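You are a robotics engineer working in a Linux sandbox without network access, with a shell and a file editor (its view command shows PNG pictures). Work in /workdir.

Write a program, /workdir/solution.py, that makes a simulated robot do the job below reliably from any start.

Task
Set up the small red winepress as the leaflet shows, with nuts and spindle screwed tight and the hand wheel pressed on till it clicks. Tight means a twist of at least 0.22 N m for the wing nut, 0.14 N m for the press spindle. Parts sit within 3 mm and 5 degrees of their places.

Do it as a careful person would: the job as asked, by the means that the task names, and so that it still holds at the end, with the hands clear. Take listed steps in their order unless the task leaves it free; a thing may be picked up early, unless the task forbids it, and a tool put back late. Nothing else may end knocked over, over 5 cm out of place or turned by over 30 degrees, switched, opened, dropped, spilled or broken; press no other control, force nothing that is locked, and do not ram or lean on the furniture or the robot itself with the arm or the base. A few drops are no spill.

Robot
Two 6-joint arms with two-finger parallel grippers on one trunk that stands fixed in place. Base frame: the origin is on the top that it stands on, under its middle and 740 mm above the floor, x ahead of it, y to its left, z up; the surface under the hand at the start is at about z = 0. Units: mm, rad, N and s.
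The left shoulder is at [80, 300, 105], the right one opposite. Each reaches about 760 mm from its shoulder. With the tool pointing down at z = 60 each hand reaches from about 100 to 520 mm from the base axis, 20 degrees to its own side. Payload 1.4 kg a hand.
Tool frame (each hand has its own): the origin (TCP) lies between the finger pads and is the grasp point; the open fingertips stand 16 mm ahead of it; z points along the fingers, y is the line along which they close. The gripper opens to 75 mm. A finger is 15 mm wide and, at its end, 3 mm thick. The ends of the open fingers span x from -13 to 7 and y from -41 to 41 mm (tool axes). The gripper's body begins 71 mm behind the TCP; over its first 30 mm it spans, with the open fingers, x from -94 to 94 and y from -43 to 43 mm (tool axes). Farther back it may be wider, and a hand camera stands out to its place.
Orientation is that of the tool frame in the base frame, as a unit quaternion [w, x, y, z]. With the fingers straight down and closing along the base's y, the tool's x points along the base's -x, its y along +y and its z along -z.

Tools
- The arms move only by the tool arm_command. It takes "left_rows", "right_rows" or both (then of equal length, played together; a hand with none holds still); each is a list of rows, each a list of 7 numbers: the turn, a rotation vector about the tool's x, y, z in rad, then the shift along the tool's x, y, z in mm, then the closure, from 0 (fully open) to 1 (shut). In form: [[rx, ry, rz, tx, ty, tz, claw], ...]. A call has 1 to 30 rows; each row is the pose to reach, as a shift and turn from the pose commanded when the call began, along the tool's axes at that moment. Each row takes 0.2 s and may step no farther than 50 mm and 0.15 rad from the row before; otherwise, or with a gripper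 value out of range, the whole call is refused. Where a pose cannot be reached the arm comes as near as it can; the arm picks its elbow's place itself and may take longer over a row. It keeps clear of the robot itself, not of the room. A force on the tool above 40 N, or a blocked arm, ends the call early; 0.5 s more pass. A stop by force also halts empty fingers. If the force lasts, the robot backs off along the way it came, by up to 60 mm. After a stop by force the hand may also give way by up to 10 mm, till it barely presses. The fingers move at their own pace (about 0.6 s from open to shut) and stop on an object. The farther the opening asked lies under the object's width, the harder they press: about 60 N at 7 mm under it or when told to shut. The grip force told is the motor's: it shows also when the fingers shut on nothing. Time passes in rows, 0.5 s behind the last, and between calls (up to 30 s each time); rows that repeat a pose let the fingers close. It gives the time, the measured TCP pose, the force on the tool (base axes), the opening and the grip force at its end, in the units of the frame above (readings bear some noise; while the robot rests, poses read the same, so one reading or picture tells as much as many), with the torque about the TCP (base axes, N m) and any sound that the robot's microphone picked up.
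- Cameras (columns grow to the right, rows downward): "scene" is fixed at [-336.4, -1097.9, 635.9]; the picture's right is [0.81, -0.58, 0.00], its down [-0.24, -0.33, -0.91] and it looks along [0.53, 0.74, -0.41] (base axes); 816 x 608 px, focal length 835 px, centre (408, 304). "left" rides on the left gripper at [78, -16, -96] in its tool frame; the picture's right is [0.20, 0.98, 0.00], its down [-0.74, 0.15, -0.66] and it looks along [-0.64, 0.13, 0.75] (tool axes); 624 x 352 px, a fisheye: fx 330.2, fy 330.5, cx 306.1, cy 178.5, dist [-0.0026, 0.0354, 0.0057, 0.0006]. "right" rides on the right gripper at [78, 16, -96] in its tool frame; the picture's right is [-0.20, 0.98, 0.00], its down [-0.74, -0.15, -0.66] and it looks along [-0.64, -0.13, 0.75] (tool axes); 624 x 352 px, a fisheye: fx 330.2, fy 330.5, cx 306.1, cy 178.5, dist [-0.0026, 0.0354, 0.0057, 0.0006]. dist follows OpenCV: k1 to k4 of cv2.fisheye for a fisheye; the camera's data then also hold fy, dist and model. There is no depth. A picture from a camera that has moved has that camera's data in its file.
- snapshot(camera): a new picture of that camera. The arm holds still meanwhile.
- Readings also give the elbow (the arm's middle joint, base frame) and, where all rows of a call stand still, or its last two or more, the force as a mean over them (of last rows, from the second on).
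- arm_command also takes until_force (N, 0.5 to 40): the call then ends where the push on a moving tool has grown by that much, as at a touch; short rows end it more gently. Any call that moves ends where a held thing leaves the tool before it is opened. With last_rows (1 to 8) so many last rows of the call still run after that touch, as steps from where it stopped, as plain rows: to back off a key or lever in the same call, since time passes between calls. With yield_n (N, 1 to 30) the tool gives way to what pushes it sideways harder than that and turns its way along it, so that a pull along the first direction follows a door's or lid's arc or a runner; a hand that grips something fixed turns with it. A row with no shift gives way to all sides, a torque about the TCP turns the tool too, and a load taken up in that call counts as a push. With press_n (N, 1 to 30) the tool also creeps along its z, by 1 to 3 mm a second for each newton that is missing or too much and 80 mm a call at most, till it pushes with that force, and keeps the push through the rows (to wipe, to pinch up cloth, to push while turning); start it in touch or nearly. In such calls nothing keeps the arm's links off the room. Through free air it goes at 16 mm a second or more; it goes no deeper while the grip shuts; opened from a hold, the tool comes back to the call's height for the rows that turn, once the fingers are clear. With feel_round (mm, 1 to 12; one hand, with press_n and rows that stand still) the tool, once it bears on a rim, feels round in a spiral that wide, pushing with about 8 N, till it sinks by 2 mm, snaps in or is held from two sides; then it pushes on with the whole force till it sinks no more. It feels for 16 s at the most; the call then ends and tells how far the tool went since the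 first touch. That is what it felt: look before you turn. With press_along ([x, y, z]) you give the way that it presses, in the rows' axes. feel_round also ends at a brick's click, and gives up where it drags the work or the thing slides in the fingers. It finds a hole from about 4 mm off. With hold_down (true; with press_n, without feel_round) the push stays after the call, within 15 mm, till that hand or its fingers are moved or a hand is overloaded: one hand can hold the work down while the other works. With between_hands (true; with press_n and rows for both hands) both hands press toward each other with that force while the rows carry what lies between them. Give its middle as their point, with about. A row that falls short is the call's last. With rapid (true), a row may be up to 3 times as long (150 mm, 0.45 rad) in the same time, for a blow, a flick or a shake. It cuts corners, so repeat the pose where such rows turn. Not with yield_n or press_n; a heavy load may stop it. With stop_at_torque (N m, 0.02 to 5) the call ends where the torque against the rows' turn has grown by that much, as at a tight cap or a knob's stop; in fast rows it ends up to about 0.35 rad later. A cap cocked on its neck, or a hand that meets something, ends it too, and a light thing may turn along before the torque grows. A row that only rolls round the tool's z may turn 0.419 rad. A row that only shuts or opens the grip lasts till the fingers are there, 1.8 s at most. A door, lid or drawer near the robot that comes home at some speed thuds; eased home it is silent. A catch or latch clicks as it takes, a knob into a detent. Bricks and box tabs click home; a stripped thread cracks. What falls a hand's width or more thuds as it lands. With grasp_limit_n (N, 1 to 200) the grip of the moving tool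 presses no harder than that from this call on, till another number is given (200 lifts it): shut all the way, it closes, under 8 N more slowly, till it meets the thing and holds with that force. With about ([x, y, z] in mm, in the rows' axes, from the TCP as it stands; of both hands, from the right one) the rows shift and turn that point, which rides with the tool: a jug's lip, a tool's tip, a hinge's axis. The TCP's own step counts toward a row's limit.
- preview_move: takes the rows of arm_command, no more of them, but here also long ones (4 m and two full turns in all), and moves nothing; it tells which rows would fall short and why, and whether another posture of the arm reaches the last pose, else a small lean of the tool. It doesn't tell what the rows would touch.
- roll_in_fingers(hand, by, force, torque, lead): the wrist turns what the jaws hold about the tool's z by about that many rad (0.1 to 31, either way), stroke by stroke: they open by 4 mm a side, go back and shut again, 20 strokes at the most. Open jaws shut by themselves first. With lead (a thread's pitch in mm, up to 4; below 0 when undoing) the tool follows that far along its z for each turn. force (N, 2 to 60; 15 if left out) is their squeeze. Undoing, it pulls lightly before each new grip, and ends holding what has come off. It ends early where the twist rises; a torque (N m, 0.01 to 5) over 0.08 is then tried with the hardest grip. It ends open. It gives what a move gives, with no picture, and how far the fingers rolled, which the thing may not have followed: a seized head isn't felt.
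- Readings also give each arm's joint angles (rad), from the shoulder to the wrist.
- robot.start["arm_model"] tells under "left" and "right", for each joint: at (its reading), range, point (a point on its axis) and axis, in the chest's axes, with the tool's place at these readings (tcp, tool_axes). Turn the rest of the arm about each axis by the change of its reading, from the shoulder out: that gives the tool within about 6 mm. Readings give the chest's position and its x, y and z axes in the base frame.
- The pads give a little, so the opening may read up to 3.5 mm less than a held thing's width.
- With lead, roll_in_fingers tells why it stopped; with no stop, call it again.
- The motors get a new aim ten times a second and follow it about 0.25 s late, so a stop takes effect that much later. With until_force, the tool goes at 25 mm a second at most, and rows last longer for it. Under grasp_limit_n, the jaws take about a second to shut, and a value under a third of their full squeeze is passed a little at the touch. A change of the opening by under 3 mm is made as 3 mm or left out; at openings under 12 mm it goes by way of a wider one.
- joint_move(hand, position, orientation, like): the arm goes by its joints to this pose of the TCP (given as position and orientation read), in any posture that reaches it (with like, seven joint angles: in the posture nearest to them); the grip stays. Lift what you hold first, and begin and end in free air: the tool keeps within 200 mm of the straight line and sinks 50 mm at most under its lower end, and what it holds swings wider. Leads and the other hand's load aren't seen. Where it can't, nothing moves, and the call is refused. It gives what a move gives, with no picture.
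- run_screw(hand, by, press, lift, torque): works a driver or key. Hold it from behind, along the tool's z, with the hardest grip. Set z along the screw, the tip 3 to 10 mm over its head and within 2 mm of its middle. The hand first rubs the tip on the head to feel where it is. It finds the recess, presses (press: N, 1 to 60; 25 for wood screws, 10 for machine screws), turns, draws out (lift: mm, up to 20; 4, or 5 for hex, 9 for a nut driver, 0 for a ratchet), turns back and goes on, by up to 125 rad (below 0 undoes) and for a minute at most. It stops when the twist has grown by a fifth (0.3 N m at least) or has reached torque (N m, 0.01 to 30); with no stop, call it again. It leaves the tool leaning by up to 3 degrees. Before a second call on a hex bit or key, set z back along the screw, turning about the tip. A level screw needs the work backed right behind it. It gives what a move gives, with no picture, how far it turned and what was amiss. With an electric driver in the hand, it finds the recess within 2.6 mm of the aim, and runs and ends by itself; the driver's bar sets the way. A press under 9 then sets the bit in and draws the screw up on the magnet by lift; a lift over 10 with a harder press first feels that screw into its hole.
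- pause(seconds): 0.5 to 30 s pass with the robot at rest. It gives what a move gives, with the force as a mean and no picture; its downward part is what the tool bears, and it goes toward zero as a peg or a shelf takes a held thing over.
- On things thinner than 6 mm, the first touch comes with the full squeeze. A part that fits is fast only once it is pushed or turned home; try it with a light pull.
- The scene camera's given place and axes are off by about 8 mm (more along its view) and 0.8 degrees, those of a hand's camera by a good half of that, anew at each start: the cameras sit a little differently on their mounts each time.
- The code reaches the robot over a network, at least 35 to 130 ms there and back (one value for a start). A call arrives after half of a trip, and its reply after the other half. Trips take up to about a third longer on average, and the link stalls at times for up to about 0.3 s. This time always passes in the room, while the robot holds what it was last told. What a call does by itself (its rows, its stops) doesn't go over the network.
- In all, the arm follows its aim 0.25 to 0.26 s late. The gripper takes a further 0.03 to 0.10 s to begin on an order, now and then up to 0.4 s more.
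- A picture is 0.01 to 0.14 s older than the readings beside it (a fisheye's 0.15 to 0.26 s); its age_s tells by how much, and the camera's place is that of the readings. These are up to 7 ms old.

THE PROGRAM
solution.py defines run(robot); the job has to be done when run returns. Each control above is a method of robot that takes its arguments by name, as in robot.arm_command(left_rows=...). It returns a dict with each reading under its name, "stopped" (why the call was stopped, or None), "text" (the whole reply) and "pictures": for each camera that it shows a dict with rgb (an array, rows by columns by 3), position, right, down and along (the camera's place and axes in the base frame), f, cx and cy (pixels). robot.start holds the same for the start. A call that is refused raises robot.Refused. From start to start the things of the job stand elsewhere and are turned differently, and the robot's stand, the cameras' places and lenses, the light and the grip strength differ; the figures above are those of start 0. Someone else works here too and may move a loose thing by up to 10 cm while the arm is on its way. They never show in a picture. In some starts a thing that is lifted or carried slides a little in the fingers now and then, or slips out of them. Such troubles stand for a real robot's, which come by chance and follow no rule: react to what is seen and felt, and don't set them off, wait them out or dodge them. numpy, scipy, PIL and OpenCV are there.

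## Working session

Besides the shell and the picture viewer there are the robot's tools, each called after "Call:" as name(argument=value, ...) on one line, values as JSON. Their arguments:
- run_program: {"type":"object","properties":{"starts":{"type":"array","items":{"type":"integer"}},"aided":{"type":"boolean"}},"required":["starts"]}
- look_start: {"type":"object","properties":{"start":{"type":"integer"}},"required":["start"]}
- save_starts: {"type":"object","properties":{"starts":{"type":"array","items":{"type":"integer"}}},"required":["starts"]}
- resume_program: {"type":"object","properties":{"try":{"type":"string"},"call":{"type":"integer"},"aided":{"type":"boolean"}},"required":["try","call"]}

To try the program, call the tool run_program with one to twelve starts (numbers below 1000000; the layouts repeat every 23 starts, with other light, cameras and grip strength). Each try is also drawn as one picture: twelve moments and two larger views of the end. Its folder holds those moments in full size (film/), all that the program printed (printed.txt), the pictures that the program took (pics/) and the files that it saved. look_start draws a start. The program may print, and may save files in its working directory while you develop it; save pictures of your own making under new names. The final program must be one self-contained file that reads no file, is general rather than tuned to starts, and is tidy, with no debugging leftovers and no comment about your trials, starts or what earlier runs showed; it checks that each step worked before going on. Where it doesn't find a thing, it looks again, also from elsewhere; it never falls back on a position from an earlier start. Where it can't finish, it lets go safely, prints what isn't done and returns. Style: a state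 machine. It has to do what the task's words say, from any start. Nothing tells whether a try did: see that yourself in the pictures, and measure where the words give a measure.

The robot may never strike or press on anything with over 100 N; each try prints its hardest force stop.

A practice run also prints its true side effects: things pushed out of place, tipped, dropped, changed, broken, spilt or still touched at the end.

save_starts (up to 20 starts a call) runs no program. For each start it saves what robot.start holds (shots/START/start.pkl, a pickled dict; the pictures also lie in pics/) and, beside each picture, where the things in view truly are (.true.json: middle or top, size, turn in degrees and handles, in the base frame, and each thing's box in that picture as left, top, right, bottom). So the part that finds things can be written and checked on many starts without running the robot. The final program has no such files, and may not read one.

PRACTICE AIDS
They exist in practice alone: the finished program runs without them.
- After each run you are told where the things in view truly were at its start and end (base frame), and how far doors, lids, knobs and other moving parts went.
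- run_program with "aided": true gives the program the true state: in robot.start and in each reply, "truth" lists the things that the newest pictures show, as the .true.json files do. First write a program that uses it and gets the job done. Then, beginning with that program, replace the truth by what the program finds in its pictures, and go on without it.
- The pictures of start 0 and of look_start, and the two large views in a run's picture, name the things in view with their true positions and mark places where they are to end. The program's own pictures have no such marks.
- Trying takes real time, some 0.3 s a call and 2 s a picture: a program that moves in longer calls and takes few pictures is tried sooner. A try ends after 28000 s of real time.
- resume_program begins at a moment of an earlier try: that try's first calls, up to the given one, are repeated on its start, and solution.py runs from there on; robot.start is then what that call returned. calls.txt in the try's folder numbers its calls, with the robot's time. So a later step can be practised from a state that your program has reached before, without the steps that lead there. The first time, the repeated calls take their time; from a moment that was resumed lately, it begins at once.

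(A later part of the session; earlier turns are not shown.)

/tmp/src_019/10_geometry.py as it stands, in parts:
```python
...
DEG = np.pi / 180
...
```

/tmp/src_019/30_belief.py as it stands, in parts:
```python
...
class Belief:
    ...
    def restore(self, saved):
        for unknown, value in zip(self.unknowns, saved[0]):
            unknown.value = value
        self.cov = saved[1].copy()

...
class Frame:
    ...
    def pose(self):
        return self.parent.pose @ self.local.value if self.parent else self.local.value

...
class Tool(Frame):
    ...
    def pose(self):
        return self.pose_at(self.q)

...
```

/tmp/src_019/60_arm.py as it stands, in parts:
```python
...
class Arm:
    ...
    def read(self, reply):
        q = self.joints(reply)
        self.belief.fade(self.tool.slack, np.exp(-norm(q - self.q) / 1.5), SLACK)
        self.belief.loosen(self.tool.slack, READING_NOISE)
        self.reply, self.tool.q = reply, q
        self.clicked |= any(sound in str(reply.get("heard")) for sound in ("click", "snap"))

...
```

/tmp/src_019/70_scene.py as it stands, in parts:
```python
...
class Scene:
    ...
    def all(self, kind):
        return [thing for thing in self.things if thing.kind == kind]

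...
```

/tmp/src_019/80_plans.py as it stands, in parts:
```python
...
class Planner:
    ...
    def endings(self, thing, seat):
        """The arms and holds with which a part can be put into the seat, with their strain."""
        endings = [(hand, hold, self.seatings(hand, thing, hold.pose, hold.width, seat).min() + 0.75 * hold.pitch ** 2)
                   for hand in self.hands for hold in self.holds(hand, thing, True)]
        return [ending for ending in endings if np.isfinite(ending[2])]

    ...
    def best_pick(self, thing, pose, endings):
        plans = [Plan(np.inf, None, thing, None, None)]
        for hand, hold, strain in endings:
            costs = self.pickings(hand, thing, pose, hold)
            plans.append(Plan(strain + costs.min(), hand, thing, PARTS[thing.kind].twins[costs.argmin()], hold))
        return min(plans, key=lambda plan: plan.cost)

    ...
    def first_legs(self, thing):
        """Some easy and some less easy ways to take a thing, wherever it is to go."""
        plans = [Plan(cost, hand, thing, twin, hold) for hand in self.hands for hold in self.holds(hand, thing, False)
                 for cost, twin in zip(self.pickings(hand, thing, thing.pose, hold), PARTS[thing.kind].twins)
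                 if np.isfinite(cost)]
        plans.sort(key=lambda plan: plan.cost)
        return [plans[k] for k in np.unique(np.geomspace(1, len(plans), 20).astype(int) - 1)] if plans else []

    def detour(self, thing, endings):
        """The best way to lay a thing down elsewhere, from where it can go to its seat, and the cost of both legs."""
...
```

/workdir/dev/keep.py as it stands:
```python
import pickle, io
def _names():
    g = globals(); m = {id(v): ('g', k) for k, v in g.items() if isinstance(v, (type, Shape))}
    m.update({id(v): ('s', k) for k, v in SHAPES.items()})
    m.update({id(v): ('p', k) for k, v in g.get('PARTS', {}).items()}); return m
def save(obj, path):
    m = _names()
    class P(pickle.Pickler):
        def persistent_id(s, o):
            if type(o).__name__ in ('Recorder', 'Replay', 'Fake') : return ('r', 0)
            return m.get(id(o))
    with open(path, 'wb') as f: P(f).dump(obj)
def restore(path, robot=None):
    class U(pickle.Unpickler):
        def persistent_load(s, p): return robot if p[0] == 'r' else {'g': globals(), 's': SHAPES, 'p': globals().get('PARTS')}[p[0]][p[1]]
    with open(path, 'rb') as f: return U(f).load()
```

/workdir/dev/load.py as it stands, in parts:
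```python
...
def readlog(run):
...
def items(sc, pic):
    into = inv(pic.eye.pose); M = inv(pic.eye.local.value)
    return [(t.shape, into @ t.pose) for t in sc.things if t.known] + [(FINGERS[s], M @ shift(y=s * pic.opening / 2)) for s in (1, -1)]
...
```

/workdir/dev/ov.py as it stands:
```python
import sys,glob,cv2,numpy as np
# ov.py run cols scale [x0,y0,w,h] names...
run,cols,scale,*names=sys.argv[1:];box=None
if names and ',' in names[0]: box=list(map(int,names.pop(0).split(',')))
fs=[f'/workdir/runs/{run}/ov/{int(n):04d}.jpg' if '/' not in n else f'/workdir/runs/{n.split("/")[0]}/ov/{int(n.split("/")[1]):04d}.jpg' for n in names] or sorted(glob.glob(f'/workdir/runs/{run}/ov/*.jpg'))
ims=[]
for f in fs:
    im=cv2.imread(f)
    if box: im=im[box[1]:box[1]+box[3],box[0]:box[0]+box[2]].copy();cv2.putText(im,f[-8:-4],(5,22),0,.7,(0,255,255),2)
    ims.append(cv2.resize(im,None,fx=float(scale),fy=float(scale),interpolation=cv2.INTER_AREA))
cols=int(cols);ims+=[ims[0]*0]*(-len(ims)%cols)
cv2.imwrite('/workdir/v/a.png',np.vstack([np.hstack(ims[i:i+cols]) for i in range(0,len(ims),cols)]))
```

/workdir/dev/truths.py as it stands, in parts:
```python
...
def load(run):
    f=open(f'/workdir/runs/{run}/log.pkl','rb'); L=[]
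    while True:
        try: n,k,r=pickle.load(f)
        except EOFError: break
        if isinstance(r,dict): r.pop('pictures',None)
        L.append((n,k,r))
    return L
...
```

```bash
cd /workdir && export OMP_NUM_THREADS=1 OPENBLAS_NUM_THREADS=1 && ls runs/019_start6/ck | tail -8 && cat > dev/z1.py <<'E'
exec(open('/workdir/dev/load.py').read())
run,n=sys.argv[1:3]
job,state,_,_=restore(f'/workdir/runs/{run}/ck/{int(n):04d}.pkl')
sc,pl=job.scene,job.planner
kind=next(k for k,s in job.todo.items() if s);seat=job.todo[kind][0]
things=[t for t in sc.all(kind) if not t.seated]
E=pl.endings(things[0],seat)
print(kind,len(E),[(h.arm.hand[0],hd.width,hd.sink,round(hd.pitch/DEG),round(s,1)) for h,hd,s in E])
for t in things:
    print(t.middle,t.pose[:3,2],t.known,t.parent,'best',pl.best_pick(t,t.pose,E).cost)
    L=pl.first_legs(t);print(' legs',[(l.hand.arm.hand[0],l.hold.width,l.hold.sink,round(l.hold.pitch/DEG),round(l.cost,1)) for l in L])
    print(' detour',pl.detour(t,E))
E
python3 dev/z1.py 019_start6 561; python3 dev/z1.py 019_start14 594
```

```text
0506.pkl
0528.pkl
0549.pkl
0561.pkl
0577.pkl
0592.pkl
0607.pkl
0622.pkl
nut 63 [('l', 37.6, 0, 60, np.float64(1.4)), ('l', 37.6, 0, 65, np.float64(1.6)), ('l', 37.6, 0, 70, np.float64(1.7)), ('l', 37.6, 0, 75, np.float64(1.8)), ('l', 37.6, 0, 80, np.float64(2.0)), ('l', 37.6, 0, 85, np.float64(2.2)), ('l', 37.6, 0, 90, np.float64(2.5)), ('l', 37.6, 0, 95, np.float64(2.8)), ('l', 37.6, 0, 100, np.float64(3.2)), ('l', 37.6, 0, 105, np.float64(3.6)), ('l', 37.6, 0, 110, np.float64(5.7)), ('l', 37.6, 4, 55, np.float64(2.0)), ('l', 37.6, 4, 60, np.float64(1.4)), ('l', 37.6, 4, 65, np.float64(1.5)), ('l', 37.6, 4, 70, np.float64(1.6)), ('l', 37.6, 4, 75, np.float64(1.8)), ('l', 37.6, 4, 80, np.float64(2.0)), ('l', 37.6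, 4, 85, np.float64(2.2)), ('l', 37.6, 4, 90, np.float64(2.4)), ('l', 37.6, 4, 95, np.float64(2.8)), ('l', 37.6, 4, 100, np.float64(3.2)), ('l', 37.6, 4, 105, np.float64(3.7)), ('l', 37.6, 4, 110, np.float64(6.6)), ('r', 37.6, 0, -60, np.float64(4.2)), ('r', 37.6, 0, -55, np.float64(3.3)), ('r', 37.6, 0, -50, np.float64(3.0)), ('r', 37.6, 0, -45, np.float64(3.0)), ('r', 37.6, 0, -40, np.float64(3.4)), ('r', 37.6, 0, 15, np.float64(1.9)), ('r', 37.6, 0, 20, np.float64(1.0)), ('r', 37.6, 0, 25, np.float64(0.9)), ('r', 37.6, 0, 30, np.float64(0.8)), ('r', 37.6, 0, 35, np.float64(0.9)), ('r', 37.6, 0, 40, np.float64(0.9)), ('r', 37.6, 0, 45, np.float64(1.0)), ('r', 37.6, 0, 50, np.float64(1.1)), ('r', 37.6, 0, 55, np.float64(1.2)), ('r', 37.6, 0, 60, np.float64(1.3)), ('r', 37.6, 0, 65, np.float64(1.5)), ('r', 37.6, 0, 70, np.float64(1.7)), ('r', 37.6, 0, 75, np.float64(1.9)), ('r', 37.6, 0, 80, np.float64(2.1)), ('r', 37.6, 0, 85, np.float64(2.3)), ('r', 37.6, 0, 90, np.float64(2.6)), ('r', 37.6, 0, 95, np.float64(3.1)), ('r', 37.6, 4, -55, np.float64(4.3)), ('r', 37.6, 4, 15, np.float64(2.7)), ('r', 37.6, 4, 20, np.float64(1.0)), ('r', 37.6, 4, 25, np.float64(0.8)), ('r', 37.6, 4, 30, np.float64(0.8)), ('r', 37.6, 4, 35, np.float64(0.8)), ('r', 37.6, 4, 40, np.float64(0.8)), ('r', 37.6, 4, 45, np.float64(0.9)), ('r', 37.6, 4, 50, np.float64(1.0)), ('r', 37.6, 4, 55, np.float64(1.1)), ('r', 37.6, 4, 60, np.float64(1.3)), ('r', 37.6, 4, 65, np.float64(1.4)), ('r', 37.6, 4, 70, np.float64(1.6)), ('r', 37.6, 4, 75, np.float64(1.8)), ('r', 37.6, 4, 80, np.float64(2.0)), ('r', 37.6, 4, 85, np.float64(2.3)), ('r', 37.6, 4, 90, np.float64(2.6)), ('r', 37.6, 4, 95, np.float64(3.2))]
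[ 116.62 -402.32    8.4 ] [-0.76  0.65  0.  ] True None best inf
 legs [('r', 18, 0, -25, np.float64(1.2)), ('r', 18, 0, -30, np.float64(1.3)), ('r', 18, 0, -35, np.float64(1.4)), ('r', 18, 0, -40, np.float64(1.6)), ('r', 18, 0, -20, np.float64(1.6)), ('r', 18, 0, -10, np.float64(1.7)), ('r', 18, 0, -15, np.float64(2.1))]
 detour (None, inf)
[ 307.74 -467.8     8.4 ] [ 0.99 -0.12  0.  ] True None best inf
 legs [('r', 18, 0, 20, np.float64(0.4)), ('r', 18, 0, 25, np.float64(0.4)), ('r', 18, 0, 15, np.float64(0.4)), ('r', 18, 0, 30, np.float64(0.5)), ('r', 18, 0, 10, np.float64(0.5)), ('r', 18, 0, 5, np.float64(0.6)), ('r', 18, 0, 40, np.float64(0.6)), ('r', 18, 0, 45, np.float64(0.7)), ('r', 18, 0, -5, np.float64(0.8)), ('r', 18, 0, -130, np.float64(0.9)), ('r', 18, 0, -20, np.float64(1.0)), ('r', 18, 0, -125, np.float64(1.0)), ('r', 18, 0, -15, np.float64(1.3)), ('r', 18, 0, -10, np.float64(2.9))]
 detour (None, inf)
nut 74 [('l', 37.6, 0, -50, np.float64(4.3)), ('l', 37.6, 0, -45, np.float64(1.8)), ('l', 37.6, 0, -40, np.float64(1.7)), ('l', 37.6, 0, -35, np.float64(1.8)), ('l', 37.6, 0, -30, np.float64(2.2)), ('l', 37.6, 0, -25, np.float64(3.8)), ('l', 37.6, 0, 20, np.float64(1.1)), ('l', 37.6, 0, 25, np.float64(0.9)), ('l', 37.6, 0, 30, np.float64(0.8)), ('l', 37.6, 0, 35, np.float64(0.9)), ('l', 37.6, 0, 40, np.float64(0.9)), ('l', 37.6, 0, 45, np.float64(1.0)), ('l', 37.6, 0, 50, np.float64(1.1)), ('l', 37.6, 0, 55, np.float64(1.2)), ('l', 37.6, 0, 60, np.float64(1.3)), ('l', 37.6, 0, 65, np.float64(1.5)), ('l', 37.6, 0, 70, np.float64(1.7)), ('l', 37.6, 0, 75, np.float64(1.8)), ('l', 37.6, 0, 80, np.float64(2.0)), ('l', 37.6, 0, 85, np.float64(2.3)), ('l', 37.6, 0, 90, np.float64(2.6)), ('l', 37.6, 0, 95, np.float64(3.0)), ('l', 37.6, 0, 100, np.float64(4.2)), ('l',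 37.6, 4, -50, np.float64(2.3)), ('l', 37.6, 4, -45, np.float64(1.6)), ('l', 37.6, 4, -40, np.float64(1.5)), ('l', 37.6, 4, -35, np.float64(1.6)), ('l', 37.6, 4, -30, np.float64(1.9)), ('l', 37.6, 4, -25, np.float64(3.2)), ('l', 37.6, 4, 20, np.float64(1.2)), ('l', 37.6, 4, 25, np.float64(0.8)), ('l', 37.6, 4, 30, np.float64(0.8)), ('l', 37.6, 4, 35, np.float64(0.8)), ('l', 37.6, 4, 40, np.float64(0.8)), ('l', 37.6, 4, 45, np.float64(0.9)), ('l', 37.6, 4, 50, np.float64(1.0)), ('l', 37.6, 4, 55, np.float64(1.1)), ('l', 37.6, 4, 60, np.float64(1.3)), ('l', 37.6, 4, 65, np.float64(1.4)), ('l', 37.6, 4, 70, np.float64(1.6)), ('l', 37.6, 4, 75, np.float64(1.8)), ('l', 37.6, 4, 80, np.float64(2.0)), ('l', 37.6, 4, 85, np.float64(2.3)), ('l', 37.6, 4, 90, np.float64(2.6)), ('l', 37.6, 4, 95, np.float64(3.0)), ('l', 37.6, 4, 100, np.float64(5.4)), ('r', 37.6, 0, 45, np.float64(1.1)), ('r', 37.6, 0, 50, np.float64(1.1)), ('r', 37.6, 0, 55, np.float64(1.2)), ('r', 37.6, 0, 60, np.float64(1.3)), ('r', 37.6, 0, 65, np.float64(1.4)), ('r', 37.6, 0, 70, np.float64(1.6)), ('r', 37.6, 0, 75, np.float64(1.7)), ('r', 37.6, 0, 80, np.float64(1.9)), ('r', 37.6, 0, 85, np.float64(2.1)), ('r', 37.6, 0, 90, np.float64(2.3)), ('r', 37.6, 0, 95, np.float64(2.6)), ('r', 37.6, 0, 100, np.float64(2.9)), ('r', 37.6, 0, 105, np.float64(3.3)), ('r', 37.6, 0, 110, np.float64(4.5)), ('r', 37.6, 4, 45, np.float64(1.0)), ('r', 37.6, 4, 50, np.float64(1.0)), ('r', 37.6, 4, 55, np.float64(1.1)), ('r', 37.6, 4, 60, np.float64(1.2)), ('r', 37.6, 4, 65, np.float64(1.4)), ('r', 37.6, 4, 70, np.float64(1.5)), ('r', 37.6, 4, 75, np.float64(1.7)), ('r', 37.6, 4, 80, np.float64(1.9)), ('r', 37.6, 4, 85, np.float64(2.1)), ('r', 37.6, 4, 90, np.float64(2.3)), ('r', 37.6, 4, 95, np.float64(2.6)), ('r', 37.6, 4, 100,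 np.float64(2.9)), ('r', 37.6, 4, 105, np.float64(3.3)), ('r', 37.6, 4, 110, np.float64(4.8))]
[265.24 -43.49   8.4 ] [-0.53  0.85  0.  ] True None best inf
 legs [('r', 18, 0, 25, np.float64(0.4)), ('r', 18, 0, 20, np.float64(0.4)), ('r', 18, 0, 30, np.float64(0.5)), ('l', 18, 0, 20, np.float64(0.5)), ('l', 18, 0, -20, np.float64(0.5)), ('l', 18, 0, 15, np.float64(0.5)), ('l', 18, 0, -15, np.float64(0.5)), ('r', 18, 0, 35, np.float64(0.5)), ('l', 18, 0, 10, np.float64(0.5)), ('l', 18, 0, 30, np.float64(0.6)), ('l', 18, 0, 35, np.float64(0.6)), ('l', 18, 0, 0, np.float64(0.7)), ('l', 18, 0, 45, np.float64(0.9)), ('r', 18, 0, 55, np.float64(1.1)), ('l', 18, 0, 55, np.float64(1.3)), ('r', 18, 0, 0, np.float64(3.1))]
 detour (None, inf)
[665.25 -31.17   8.4 ] [ 0.98 -0.21  0.  ] True None best inf
 legs []
 detour (None, inf)
```

```bash
cd /workdir && sed -n '/^\[33[0-9]\]/,$p' runs/019_start10/dev.txt | cut -c1-200 | head -70; grep -n "plan stave" runs/019_start10/dev.txt; cat dev/sum.py | head -30
```

```text
[330]  examine stave sup 0.90 moved (-0.6 3.0 0.3 | 2.2 0.4 0.6) tool (-1.7 -1.6 1.2 | 0.2 -0.2 0.3)
[334]   lined (-11.4 -8.9 30.7 | -1.5 1.9 -0.7) want (-2.0 -3.8 25.5 | 0.0 0.0 0.0) F [-0.7 -2.3  8.9]
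[335]   guided (-11.6 -8.6 30.1 | -1.7 2.5 -0.5) want (-2.0 -3.8 16.0 | 0.0 0.0 0.0) F [ 0.7 -2.6 14.5] open 24.8
[335]   try_seat False [-1.95 -3.76]
[339]  examine stave sup 1.06 moved (0.1 1.2 -0.0 | 0.9 0.1 -0.0) tool (-1.3 0.6 0.2 | -0.1 -0.2 0.2)
[343]   lined (0.0 -7.8 32.7 | -2.0 1.2 0.1) want (4.3 1.6 25.5 | 0.0 0.0 0.0) F [ 0.8 -0.5 12.9]
[344]   guided (-1.8 -6.5 31.3 | -2.3 2.0 0.2) want (4.3 1.6 16.0 | 0.0 0.0 0.0) F [ 0.5 -0.1 14.3] open 24.8
[344]   try_seat False [4.25 1.55]
[348]  examine stave sup 0.97 moved (-0.6 0.2 0.2 | 0.0 0.8 0.4) tool (0.7 2.6 -1.9 | -0.4 -0.0 -0.1)
[352]   lined (-10.8 -8.3 29.2 | -2.2 1.3 -0.3) want (-4.4 1.8 25.5 | 0.0 0.0 0.0) F [ 0.4 -1.6 10.7]
[353]   guided (-22.1 -6.2 24.4 | -2.9 2.9 -1.5) want (-4.4 1.8 16.0 | 0.0 0.0 0.0) F [ 1.  -4.6 12.5] open 24.8
[353]   try_seat False [-4.44  1.83]
[356] TROUBLE INSERT the left arm is held back
[356] RECOVER stave t 892 real 1379 cpu 112
[357] INSERT stave t 895 real 1385 cpu 112
[359] TROUBLE INSERT the left arm is held back
[359] RECOVER stave t 903 real 1403 cpu 113
[360] SET_DOWN stave t 906 real 1410 cpu 113
[362] TROUBLE SET_DOWN the left arm is held back
[362] RECOVER stave t 916 real 1426 cpu 114
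[363] INSERT stave t 918 real 1429 cpu 114
[365]    reply {'heard': 'thud', 'stopped in row 15 (left hand)': 'the held thing left the tool; the commanded pose is now the measured one'}
[365] TROUBLE INSERT the left arm stopped short: stopped in row 15 (left hand): the held thing left the tool; the commanded pose is now the measured one
[365] RECOVER stave t 925 real 1438 cpu 115
[367]   let go
[367] SEARCH stave t 927 real 1439 cpu 115
[370] TROUBLE SEARCH the left arm is held back
[370] RECOVER stave t 934 real 1445 cpu 115
[371] CHOOSE stave t 935 real 1445 cpu 115
[371]  plan stave right cost 0.9 w 26 pitch 40 spot True seat (47.4 0.0 0.0 | 0.0 0.0 0.0)
[371] FETCH stave t 935 real 1449 cpu 119
[372] TROUBLE FETCH the left arm is held back
[372] RECOVER stave t 942 real 1453 cpu 119
[372] CHOOSE stave t 942 real 1453 cpu 119
[372]  plan stave right cost 0.9 w 26 pitch 40 spot True seat (47.4 0.0 0.0 | 0.0 0.0 0.0)
[372] FETCH stave t 942 real 1457 cpu 122
[373] TROUBLE FETCH the left arm is held back
[373] RECOVER stave t 948 real 1460 cpu 122
[373] CHOOSE stave t 948 real 1460 cpu 122
[373]  plan stave right cost 0.9 w 26 pitch 40 spot True seat (47.4 0.0 0.0 | 0.0 0.0 0.0)
[373] FETCH stave t 948 real 1463 cpu 125
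[374] TROUBLE FETCH the left arm is held back
[374] RECOVER stave t 953 real 1466 cpu 125
[374] CHOOSE stave t 953 real 1466 cpu 125
[374]  plan stave left cost 1.0 w 26 pitch 5 spot True seat (47.4 0.0 0.0 | 0.0 0.0 0.0)
[374] FETCH stave t 953 real 1470 cpu 128
[376] TROUBLE FETCH the left arm is held back
[376] FINISH stave t 960 real 1475 cpu 128
[378] TROUBLE FINISH the left arm is held back
[378] RECOVER stave t 965 real 1478 cpu 128
[378] FINISH stave t 965 real 1478 cpu 128
[379] TROUBLE FINISH the left arm is held back
[379] RECOVER stave t 967 real 1479 cpu 128
[379] FINISH stave t 967 real 1479 cpu 128
[380] TROUBLE FINISH the left arm is held back
[380] FINISH stave t 969 real 1480 cpu 128
[381] TROUBLE FINISH the left arm is held back
[381] FINISH stave t 970 real 1481 cpu 128
[382] TROUBLE FINISH the left arm is held back
[382] FINISH stave t 972 real 1483 cpu 128
[383] TROUBLE FINISH the left arm is held back
[383] FINISH stave t 974 real 1484 cpu 128
[384] TROUBLE FINISH the left arm is held back
59:[118]  plan stave right cost 1.3 w 26 pitch 30 spot False seat (-33.5 -33.5 0.0 | -0.0 -0.0 -135.0)
86:[149]  plan stave right cost 3.8 w 12 pitch 55 spot False seat (-47.4 0.0 0.0 | 0.0 0.0 180.0)
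105:[171]  plan stave left cost 0.8 w 26 pitch 15 spot True seat (-33.5 33.5 0.0 | 0.0 0.0 135.0)
117:[190]  plan stave right cost 1.5 w 12 pitch 30 spot False seat (-33.5 33.5 0.0 | 0.0 0.0 135.0)
136:[211]  plan stave right cost 4.4 w 26 pitch 50 spot False seat (0.0 47.4 0.0 | 0.0 0.0 90.0)
155:[231]  plan stave right cost 4.3 w 26 pitch 50 spot False seat (33.5 33.5 0.0 | 0.0 0.0 45.0)
174:[251]  plan stave left cost 4.1 w 26 pitch 45 spot False seat (-0.0 -47.4 0.0 | -0.0 -0.0 -90.0)
239:[371]  plan stave right cost 0.9 w 26 pitch 40 spot True seat (47.4 0.0 0.0 | 0.0 0.0 0.0)
244:[372]  plan stave right cost 0.9 w 26 pitch 40 spot True seat (47.4 0.0 0.0 | 0.0 0.0 0.0)
249:[373]  plan stave right cost 0.9 w 26 pitch 40 spot True seat (47.4 0.0 0.0 | 0.0 0.0 0.0)
254:[374]  plan stave left cost 1.0 w 26 pitch 5 spot True seat (47.4 0.0 0.0 | 0.0 0.0 0.0)
import sys,re
for run in sys.argv[1:]:
    print('==',run); cur=''
    for l in open(f'/workdir/runs/{run}/dev.txt'):
        n=l.split(']')[0][1:]; l=l.split('] ',1)[1].rstrip()
        if l.startswith(' plan'):
            if cur: print(cur)
            w=l.split(); cur=f'[{n}] {w[1]} {w[2][0]} c{w[4]} w{w[6]} p{w[8]}'+(' SPOT' if w[10]=='True' else '')+(f' a{w[-1][:-3]}' if w[1]=='stave' else '')+' '
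        elif 'try_seat' in l: cur+='+' if 'True' in l else '-'
        elif 'sits' in l: cur+=' sits '+l.split('sits ')[1].split(')')[0]+')'
        elif 'TROUBLE' in l: cur+=f' !![{n}]'+l[8:60]+' '
        elif l.startswith(('SEARCH','DRAG','SET_DOWN','TIGHTEN','CLICK')): cur+=' '+l.split()[0]
    print(cur)
```

View /workdir/runs/019_start10/film.png

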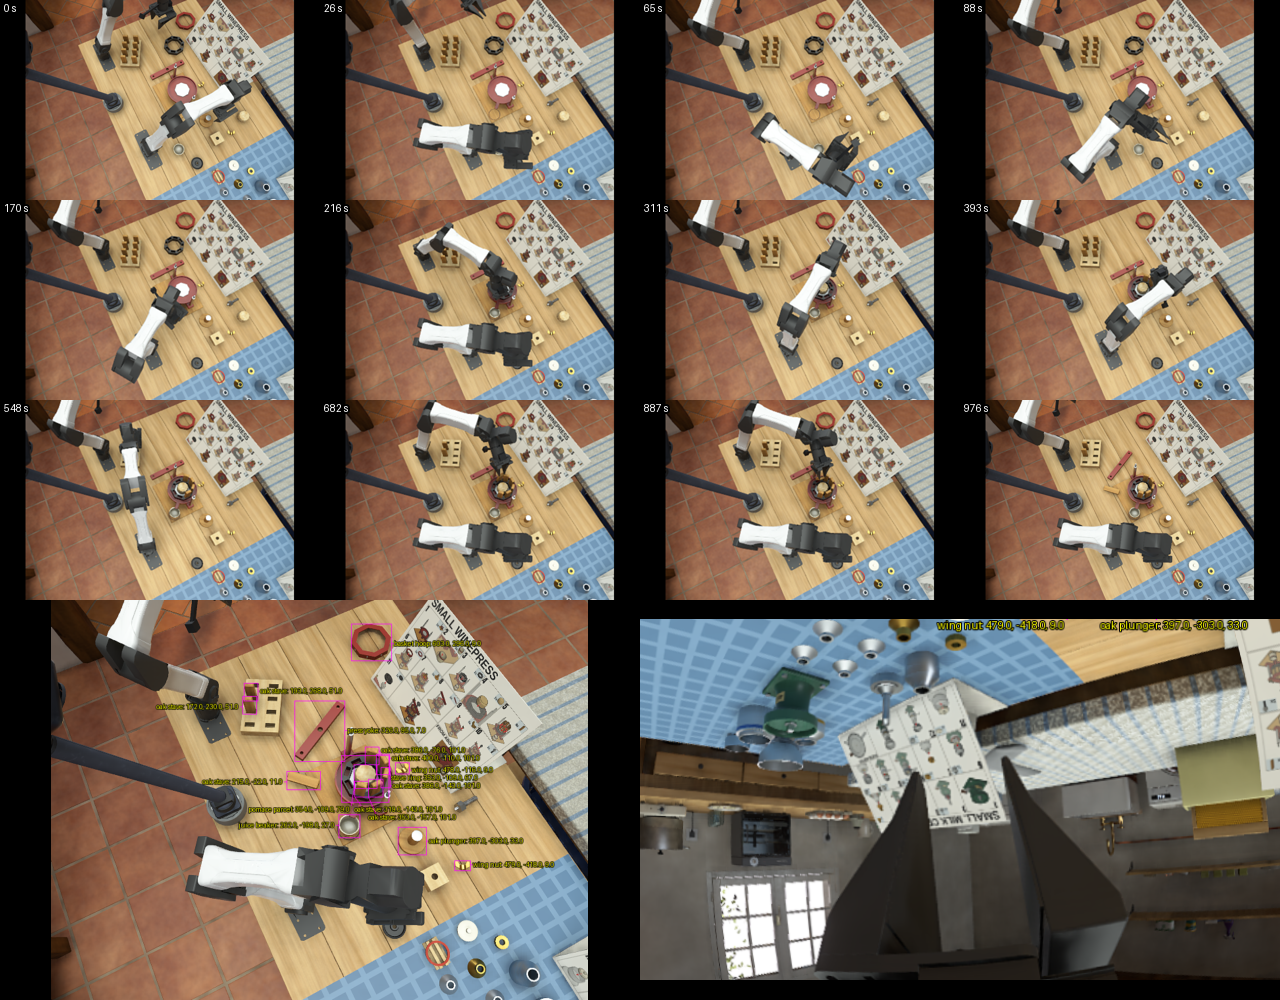

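```bash
cd /workdir && sed -n '/^\[251\]/,/^\[330\]/p' runs/019_start10/dev.txt | cut -c1-200 | head -50; python3 dev/sum.py 019_start2 019_start4 019_start6 019_start8 019_start12 019_start14 | cut -c1-150 | grep -v "+ sits (.*)$"
```

```text
[251]  examine stave sup 1.04 moved (0.9 0.4 -3.6 | -0.1 -0.0 -0.1) tool (0.1 0.3 0.3 | -0.1 -0.0 -0.2)
[251]   sits (-0.0 0.0 0.0 | 0.0 -0.0 -0.0) ([319.0, -144.0, 101.0], -135.0, 0)
[251] ADVANCE stave t 578 real 810 cpu 95
[251] CHOOSE stave t 578 real 810 cpu 95
[251]  plan stave left cost 4.1 w 26 pitch 45 spot False seat (-0.0 -47.4 0.0 | -0.0 -0.0 -90.0)
[251] FETCH stave t 578 real 812 cpu 96
[255]  examine stave sup 0.78 moved (0.1 0.2 -0.0 | -0.0 0.0 0.3) tool (-1.4 -0.8 -0.1 | 0.2 -0.1 -0.4)
[257]  examine stave sup 1.07 moved (0.1 0.2 -0.0 | 0.0 0.0 0.3) tool (0.0 0.9 -0.4 | -0.1 0.1 0.1)
[262]  examine stave sup 0.83 moved (-0.2 0.6 -0.2 | 0.5 0.2 0.1) tool (0.7 -0.9 -0.1 | 0.2 0.1 -0.2)
[262]   took True left open 24.6 w 26 pitch 45 grip 51.7
[262] INSERT stave t 599 real 831 cpu 98
[265]  examine stave sup 0.83 moved (0.6 -0.4 0.5 | -0.3 -0.4 -0.1) tool (0.1 0.8 0.6 | 0.0 -0.1 0.1)
[267]  examine stave sup 0.81 moved (-0.2 -0.1 -0.1 | -0.0 0.1 -0.0) tool (-0.7 0.2 -0.0 | 0.0 -0.2 0.0)
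[271]   lined (-8.4 -4.4 37.0 | -1.5 2.1 -0.5) want (0.0 0.0 25.5 | 0.0 0.0 0.0) F [-0.9 -0.2  2.2]
[272]   guided (-12.2 -5.3 35.4 | -2.2 3.3 -0.8) want (0.0 0.0 16.0 | 0.0 0.0 0.0) F [-0.1  0.3  7.4] open 24.6
[272]   try_seat False [0. 0.]
[276]  examine stave sup 0.97 moved (-0.2 0.1 -0.2 | 0.4 0.1 0.7) tool (-1.7 -0.7 0.3 | 0.1 -0.3 0.2)
[280]   lined (-11.2 -4.9 37.2 | -1.7 2.4 -0.6) want (-1.2 1.1 25.5 | 0.0 0.0 0.0) F [ 0.5 -0.7  5.9]
[281]   guided (-16.0 -4.6 35.4 | -2.4 3.6 -1.0) want (-1.2 1.1 16.0 | 0.0 0.0 0.0) F [-0.8 -0.6  9.4] open 24.6
[281]   try_seat False [-1.18  1.08]
[285]  examine stave sup 0.87 moved (-1.7 0.1 -0.3 | 0.0 0.5 0.3) tool (-1.5 -1.4 0.7 | 0.3 -0.2 0.1)
[289]   lined (-9.2 -5.1 36.5 | -1.3 2.4 -0.7) want (0.2 -2.3 25.5 | 0.0 0.0 0.0) F [-1.3  0.2  5.2]
[290]   guided (-14.0 -5.4 35.5 | -1.5 3.5 -0.8) want (0.2 -2.3 16.0 | 0.0 0.0 0.0) F [-1.3  0.7  8.4] open 24.6
[290]   try_seat False [ 0.2  -2.25]
[294]  examine stave sup 0.89 moved (-1.1 -0.0 -0.6 | -0.0 0.5 0.2) tool (-0.3 0.3 0.4 | -0.0 -0.1 0.1)
[298]   lined (-6.9 -5.8 35.2 | -1.9 2.1 -0.4) want (1.7 2.2 25.5 | 0.0 0.0 0.0) F [-0.5  0.6  6.1]
[299]   guided (-11.0 -5.5 34.0 | -2.5 3.1 -0.5) want (1.7 2.2 16.0 | 0.0 0.0 0.0) F [-1.3 -0.5 11. ] open 24.6
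[299]   try_seat False [1.69 2.2 ]
[303]  examine stave sup 0.90 moved (3.3 -0.3 0.7 | -0.5 -1.3 -0.8) tool (-0.7 0.4 -0.7 | -0.0 -0.2 0.0)
[307]   lined (-13.0 -7.6 35.0 | -1.7 2.1 -0.2) want (-3.2 -0.6 25.5 | 0.0 0.0 0.0) F [ 0.8 -2.5  9.6]
[308]   guided (-18.3 -5.7 32.3 | -2.0 3.2 -0.8) want (-3.2 -0.6 16.0 | 0.0 0.0 0.0) F [-1.1 -0.9 10.8] open 24.8
[308]   try_seat False [-3.15 -0.56]
[312]  examine stave sup 0.90 moved (-1.1 0.0 -0.0 | 0.1 0.5 0.0) tool (-1.9 -0.0 0.7 | -0.0 -0.3 0.2)
[316]   lined (-5.2 -7.8 34.8 | -1.4 2.0 -0.3) want (3.0 -1.9 25.5 | 0.0 0.0 0.0) F [-0.6 -0.8  9.8]
[317]   guided (-6.8 -8.7 34.3 | -2.1 2.7 -0.2) want (3.0 -1.9 16.0 | 0.0 0.0 0.0) F [-0.4  0.5 15.2] open 24.8
[317]   try_seat False [ 3.02 -1.92]
[321]  examine stave sup 0.75 moved (-0.9 0.9 -1.3 | 0.7 0.7 -0.3) tool (0.8 3.0 -1.4 | -0.4 -0.1 -0.1)
[325]   lined (-6.2 -10.7 33.4 | -2.9 1.3 0.3) want (-1.0 3.8 25.5 | 0.0 0.0 0.0) F [ 1.3 -2.4 11.3]
[326]   guided (-16.2 -10.5 29.7 | -3.1 3.2 -0.1) want (-1.0 3.8 16.0 | 0.0 0.0 0.0) F [-0.6 -1.9 13. ] open 24.8
[326]   try_seat False [-1.02  3.78]
[330]  examine stave sup 0.90 moved (-0.6 3.0 0.3 | 2.2 0.4 0.6) tool (-1.7 -1.6 1.2 | 0.2 -0.2 0.3)
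== 019_start2
[144] stave l c1.2 w26 p20 a0  !![156]INSERT dropped on purpose  SEARCH
[367] stave l c1.7 w12 p20 a45 + sits (0.0 -0.0 0.0 | -0.0 0.0 -0.0) DRAG !![398]DRAG the left arm stopped short: out of reach  !![400]RECOVER the lef
== 019_start4
[169] stave l c0.6 w12 p20 SPOT a135  SET_DOWN
[281] stave l c2.0 w12 p25 a0  !![293]INSERT dropped on purpose  SEARCH
[302] stave r c4.4 w26 p50 a0  SEARCH
[316] stave r c4.6 w26 p55 a0 + sits (0.0 0.0 0.0 | 0.0 0.0 -0.0) DRAG SEARCH DRAG SEARCH DRAG SEARCH DRAG SEARCH DRAG
== 019_start6
[195] stave l c0.9 w12 p5 SPOT a135  SET_DOWN !![206]SET_DOWN the left arm finds no free path  SET_DOWN
[215] stave l c0.6 w12 p30 SPOT a135  SET_DOWN
[255] stave r c2.7 w12 p50 a90  SEARCH
[266] stave r c3.2 w12 p55 a90  SEARCH
[278] stave r c4.2 w12 p60 a90  SEARCH
[549] nut r c2.5 w37.6 p75  SEARCH DRAG SEARCH DRAG SEARCH DRAG SEARCH DRAG SEARCH
== 019_start8
[66] ring l c2.2 w18.6 p20  SEARCH
[120] stave r c1.4 w26 p30 a-135  !![132]INSERT dropped on purpose  SEARCH
[213] stave l c0.6 w26 p15 SPOT a135  SET_DOWN
[309] stave l c4.7 w26 p50 a-45  SEARCH
[363] stave l c1.9 w12 p30 a0 + sits (0.0 -0.0 0.0 | 0.0 0.0 -0.0) DRAG SEARCH DRAG SEARCH DRAG SEARCH DRAG SEARCH DRAG
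== 019_start12
[66] ring l c2.2 w18.6 p20  SEARCH
[187] stave r c2.8 w12 p40 a135  SEARCH
[337] stave l c1.6 w12 p30 a0  SEARCH !![347]SEARCH the left arm is held back  SEARCH
[354] stave l c1.7 w12 p30 a0  SEARCH
[364] stave r c1.9 w12 p25 a0  SEARCH
[454] stave r c1.7 w12 p30 a-90  SEARCH
[465] stave r c2.0 w12 p40 a-90  SEARCH
[533] stave l c2.1 w12 p35 a-90  SEARCH
[602] stave l c3.1 w12 p-25 a-90 + sits (0.0 -0.0 0.0 | -0.0 0.0 0.0) DRAG SEARCH DRAG SEARCH DRAG SEARCH DRAG SEARCH DRAG
== 019_start14
[329] yoke l c4.7 w27.8 p-35 + sits (0.0 0.0 0.0 | -0.0 0.0 0.0) DRAG SEARCH DRAG SEARCH DRAG SEARCH DRAG SEARCH DRAG
```

```bash
cd /workdir && python3 dev/ov.py 019_start10 2 0.5 265 267 276 285 && cat > dev/z3.py <<'E'
exec(open('/workdir/dev/load.py').read())
run,a,b=sys.argv[1],int(sys.argv[2]),int(sys.argv[3])
for i,(n,k,r) in enumerate(readlog(run)):
    if i>b: break
    if i>=a and isinstance(r,dict):
        h='left' if 'left_rows' in k or k.get('hand')=='left' or k.get('camera')=='left' else 'right'
        print(i,n,h,len(k.get(h+'_rows',[])),'pos',r[h+'_position'],'F',r[h+'_force'],'q',np.array(r[h+'_joint angles']),{kk:v for kk,v in r.items() if not kk.startswith(('left','right','chest')) and kk not in('t','text','pictures','truth','stops so far','stopped')} or '')
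E
python3 dev/z3.py 019_start10 350 384 | cut -c1-220
```

```text
350 arm_command left 18 pos [360.0, -67.5, 176.2] F [1.0, -0.2, 12.0] q [ 0.73  0.37  0.    1.32  0.83  0.94 -0.69] 
351 arm_command left 18 pos [360.1, -67.1, 175.8] F [0.8, -1.3, 12.9] q [ 0.72  0.37  0.    1.32  0.83  0.93 -0.7 ] 
352 arm_command left 18 pos [359.2, -68.0, 175.4] F [0.4, -1.6, 10.7] q [ 0.73  0.37  0.    1.33  0.83  0.93 -0.7 ] 
353 arm_command left 22 pos [356.1, -77.0, 170.2] F [1.0, -4.6, 12.5] q [ 0.74  0.37  0.    1.38  0.76  0.92 -0.7 ] 
354 arm_command left 2 pos [355.2, -79.6, 171.0] F [1.3, -2.5, 10.7] q [ 0.74  0.37  0.    1.38  0.75  0.91 -0.69] 
355 arm_command left 5 pos [355.4, -79.5, 170.8] F [0.3, -2.2, 8.8] q [ 0.74  0.37  0.    1.38  0.75  0.91 -0.69] 
356 arm_command left 11 pos [351.5, -64.9, 156.7] F [0.4, -4.0, 6.3] q [ 0.73  0.41  0.    1.32  0.89  0.92 -0.71] 
357 arm_command left 10 pos [339.2, -44.6, 166.7] F [4.6, -3.9, -2.1] q [ 0.74  0.46  0.    1.16  1.14  0.99 -0.7 ] 
358 arm_command left 13 pos [337.1, -47.4, 162.5] F [1.5, 1.1, -1.6] q [ 0.78  0.68  0.    0.78  1.46  1.1  -0.65] 
359 arm_command left 19 pos [342.0, -52.5, 155.7] F [-0.2, -3.9, 8.3] q [ 0.72  0.4   0.    1.32  0.95  0.93 -0.68] 
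360 arm_command left 12 pos [343.6, -44.1, 159.4] F [2.4, -0.2, -2.5] q [ 0.74  0.57  0.    0.99  1.28  1.02 -0.66] 
361 arm_command left 15 pos [339.1, -62.1, 159.7] F [1.5, -0.6, -1.8] q [ 0.8   0.8   0.    0.58  1.54  1.1  -0.57] 
362 arm_command left 22 pos [475.2, -19.0, 80.7] F [2.2, -0.6, 7.2] q [ 0.65  0.49  0.    1.53  0.36  1.53 -0.05] 
363 arm_command left 8 pos [443.6, 11.1, 76.2] F [-1.7, 0.1, -0.2] q [ 0.65  0.5   0.    1.44  0.67  1.56 -0.04] 
364 arm_command left 11 pos [410.1, 37.0, 83.4] F [-1.3, 1.2, -0.5] q [0.67 0.58 0.   1.23 1.07 1.63 0.  ] 
365 arm_command left 23 pos [304.4, -14.1, 179.0] F [0.5, -1.0, -0.4] q [ 0.77  0.33  0.    1.25  1.2   1.14 -0.4 ] {'heard': 'thud', 'stopped in row 15 (left hand)': 'the held thing left the tool; the commanded pose is 
366 arm_command left 2 pos [281.9, 18.8, 146.1] F [-0.5, 0.3, 1.3] q [ 0.77  0.37  0.    1.31  1.34  1.19 -0.39] 
367 arm_command left 2 pos [282.0, 18.9, 145.9] F [-0.3, 0.6, 0.4] q [ 0.77  0.37  0.    1.31  1.34  1.19 -0.38] 
368 arm_command left 7 pos [261.6, 46.5, 143.4] F [-0.8, 0.6, -0.8] q [ 0.78  0.43  0.    1.26  1.52  1.25 -0.36] 
369 arm_command left 2 pos [262.3, 46.5, 142.9] F [-0.8, 0.6, -0.7] q [ 0.78  0.43  0.    1.26  1.52  1.25 -0.36] 
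370 arm_command left 17 pos [240.3, 110.1, 140.9] F [1.3, -0.2, 0.3] q [0.44 0.27 0.   1.65 1.53 1.12 0.62] 
371 joint_move left 0 pos [240.3, 109.8, 141.3] F [1.3, -1.2, 0.7] q [0.44 0.27 0.   1.65 1.52 1.12 0.63] 
372 arm_command left 17 pos [200.4, 409.2, 250.8] F [0.7, -0.7, 0.1] q [-0.61 -0.45  0.    1.65  1.49  1.63  0.01] 
373 arm_command left 7 pos [202.4, 407.6, 253.9] F [-0.3, -0.1, -0.6] q [-0.6  -0.45  0.    1.65  1.48  1.62  0.01] 
374 arm_command left 7 pos [202.7, 407.0, 255.9] F [-0.3, -0.9, -0.2] q [-0.6  -0.46  0.    1.65  1.48  1.62  0.01] 
375 arm_command left 2 pos [202.9, 406.9, 256.2] F [-0.7, 0.1, 0.1] q [-0.6  -0.46  0.    1.65  1.48  1.62  0.01] 
376 arm_command left 13 pos [165.8, 277.3, 123.0] F [0.8, 0.8, 0.6] q [ 0.07 -0.46  0.    2.18  1.53  1.71  1.09] 
377 arm_command left 6 pos [184.8, 284.2, 132.8] F [-0.6, 0.5, 0.2] q [ 0.07 -0.4   0.    2.1   1.53  1.76  1.1 ] 
378 arm_command left 12 pos [203.3, 407.8, 259.2] F [0.0, -0.9, -0.6] q [-0.61 -0.47  0.    1.64  1.47  1.61  0.01] 
379 arm_command left 6 pos [205.2, 406.5, 261.4] F [-0.3, -0.1, 0.4] q [-0.59 -0.47  0.    1.63  1.47  1.61  0.01] 
380 arm_command left 6 pos [205.7, 407.0, 264.2] F [1.0, -0.3, -0.4] q [-0.6  -0.48  0.    1.63  1.47  1.61  0.01] 
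381 arm_command left 6 pos [206.3, 407.5, 265.6] F [0.4, -0.1, -1.6] q [-0.6  -0.48  0.    1.62  1.46  1.6   0.01] 
382 arm_command left 6 pos [208.0, 405.1, 267.2] F [-0.5, 0.0, -0.3] q [-0.59 -0.48  0.    1.62  1.46  1.6   0.  ] 
383 arm_command left 6 pos [207.1, 406.3, 268.7] F [-0.5, -0.1, 0.0] q [-0.6  -0.49  0.    1.62  1.46  1.6   0.  ] 
384 arm_command left 6 pos [208.1, 406.5, 269.8] F [0.0, -0.3, -0.9] q [-0.6  -0.49  0.    1.62  1.45  1.6   0.  ] 
```

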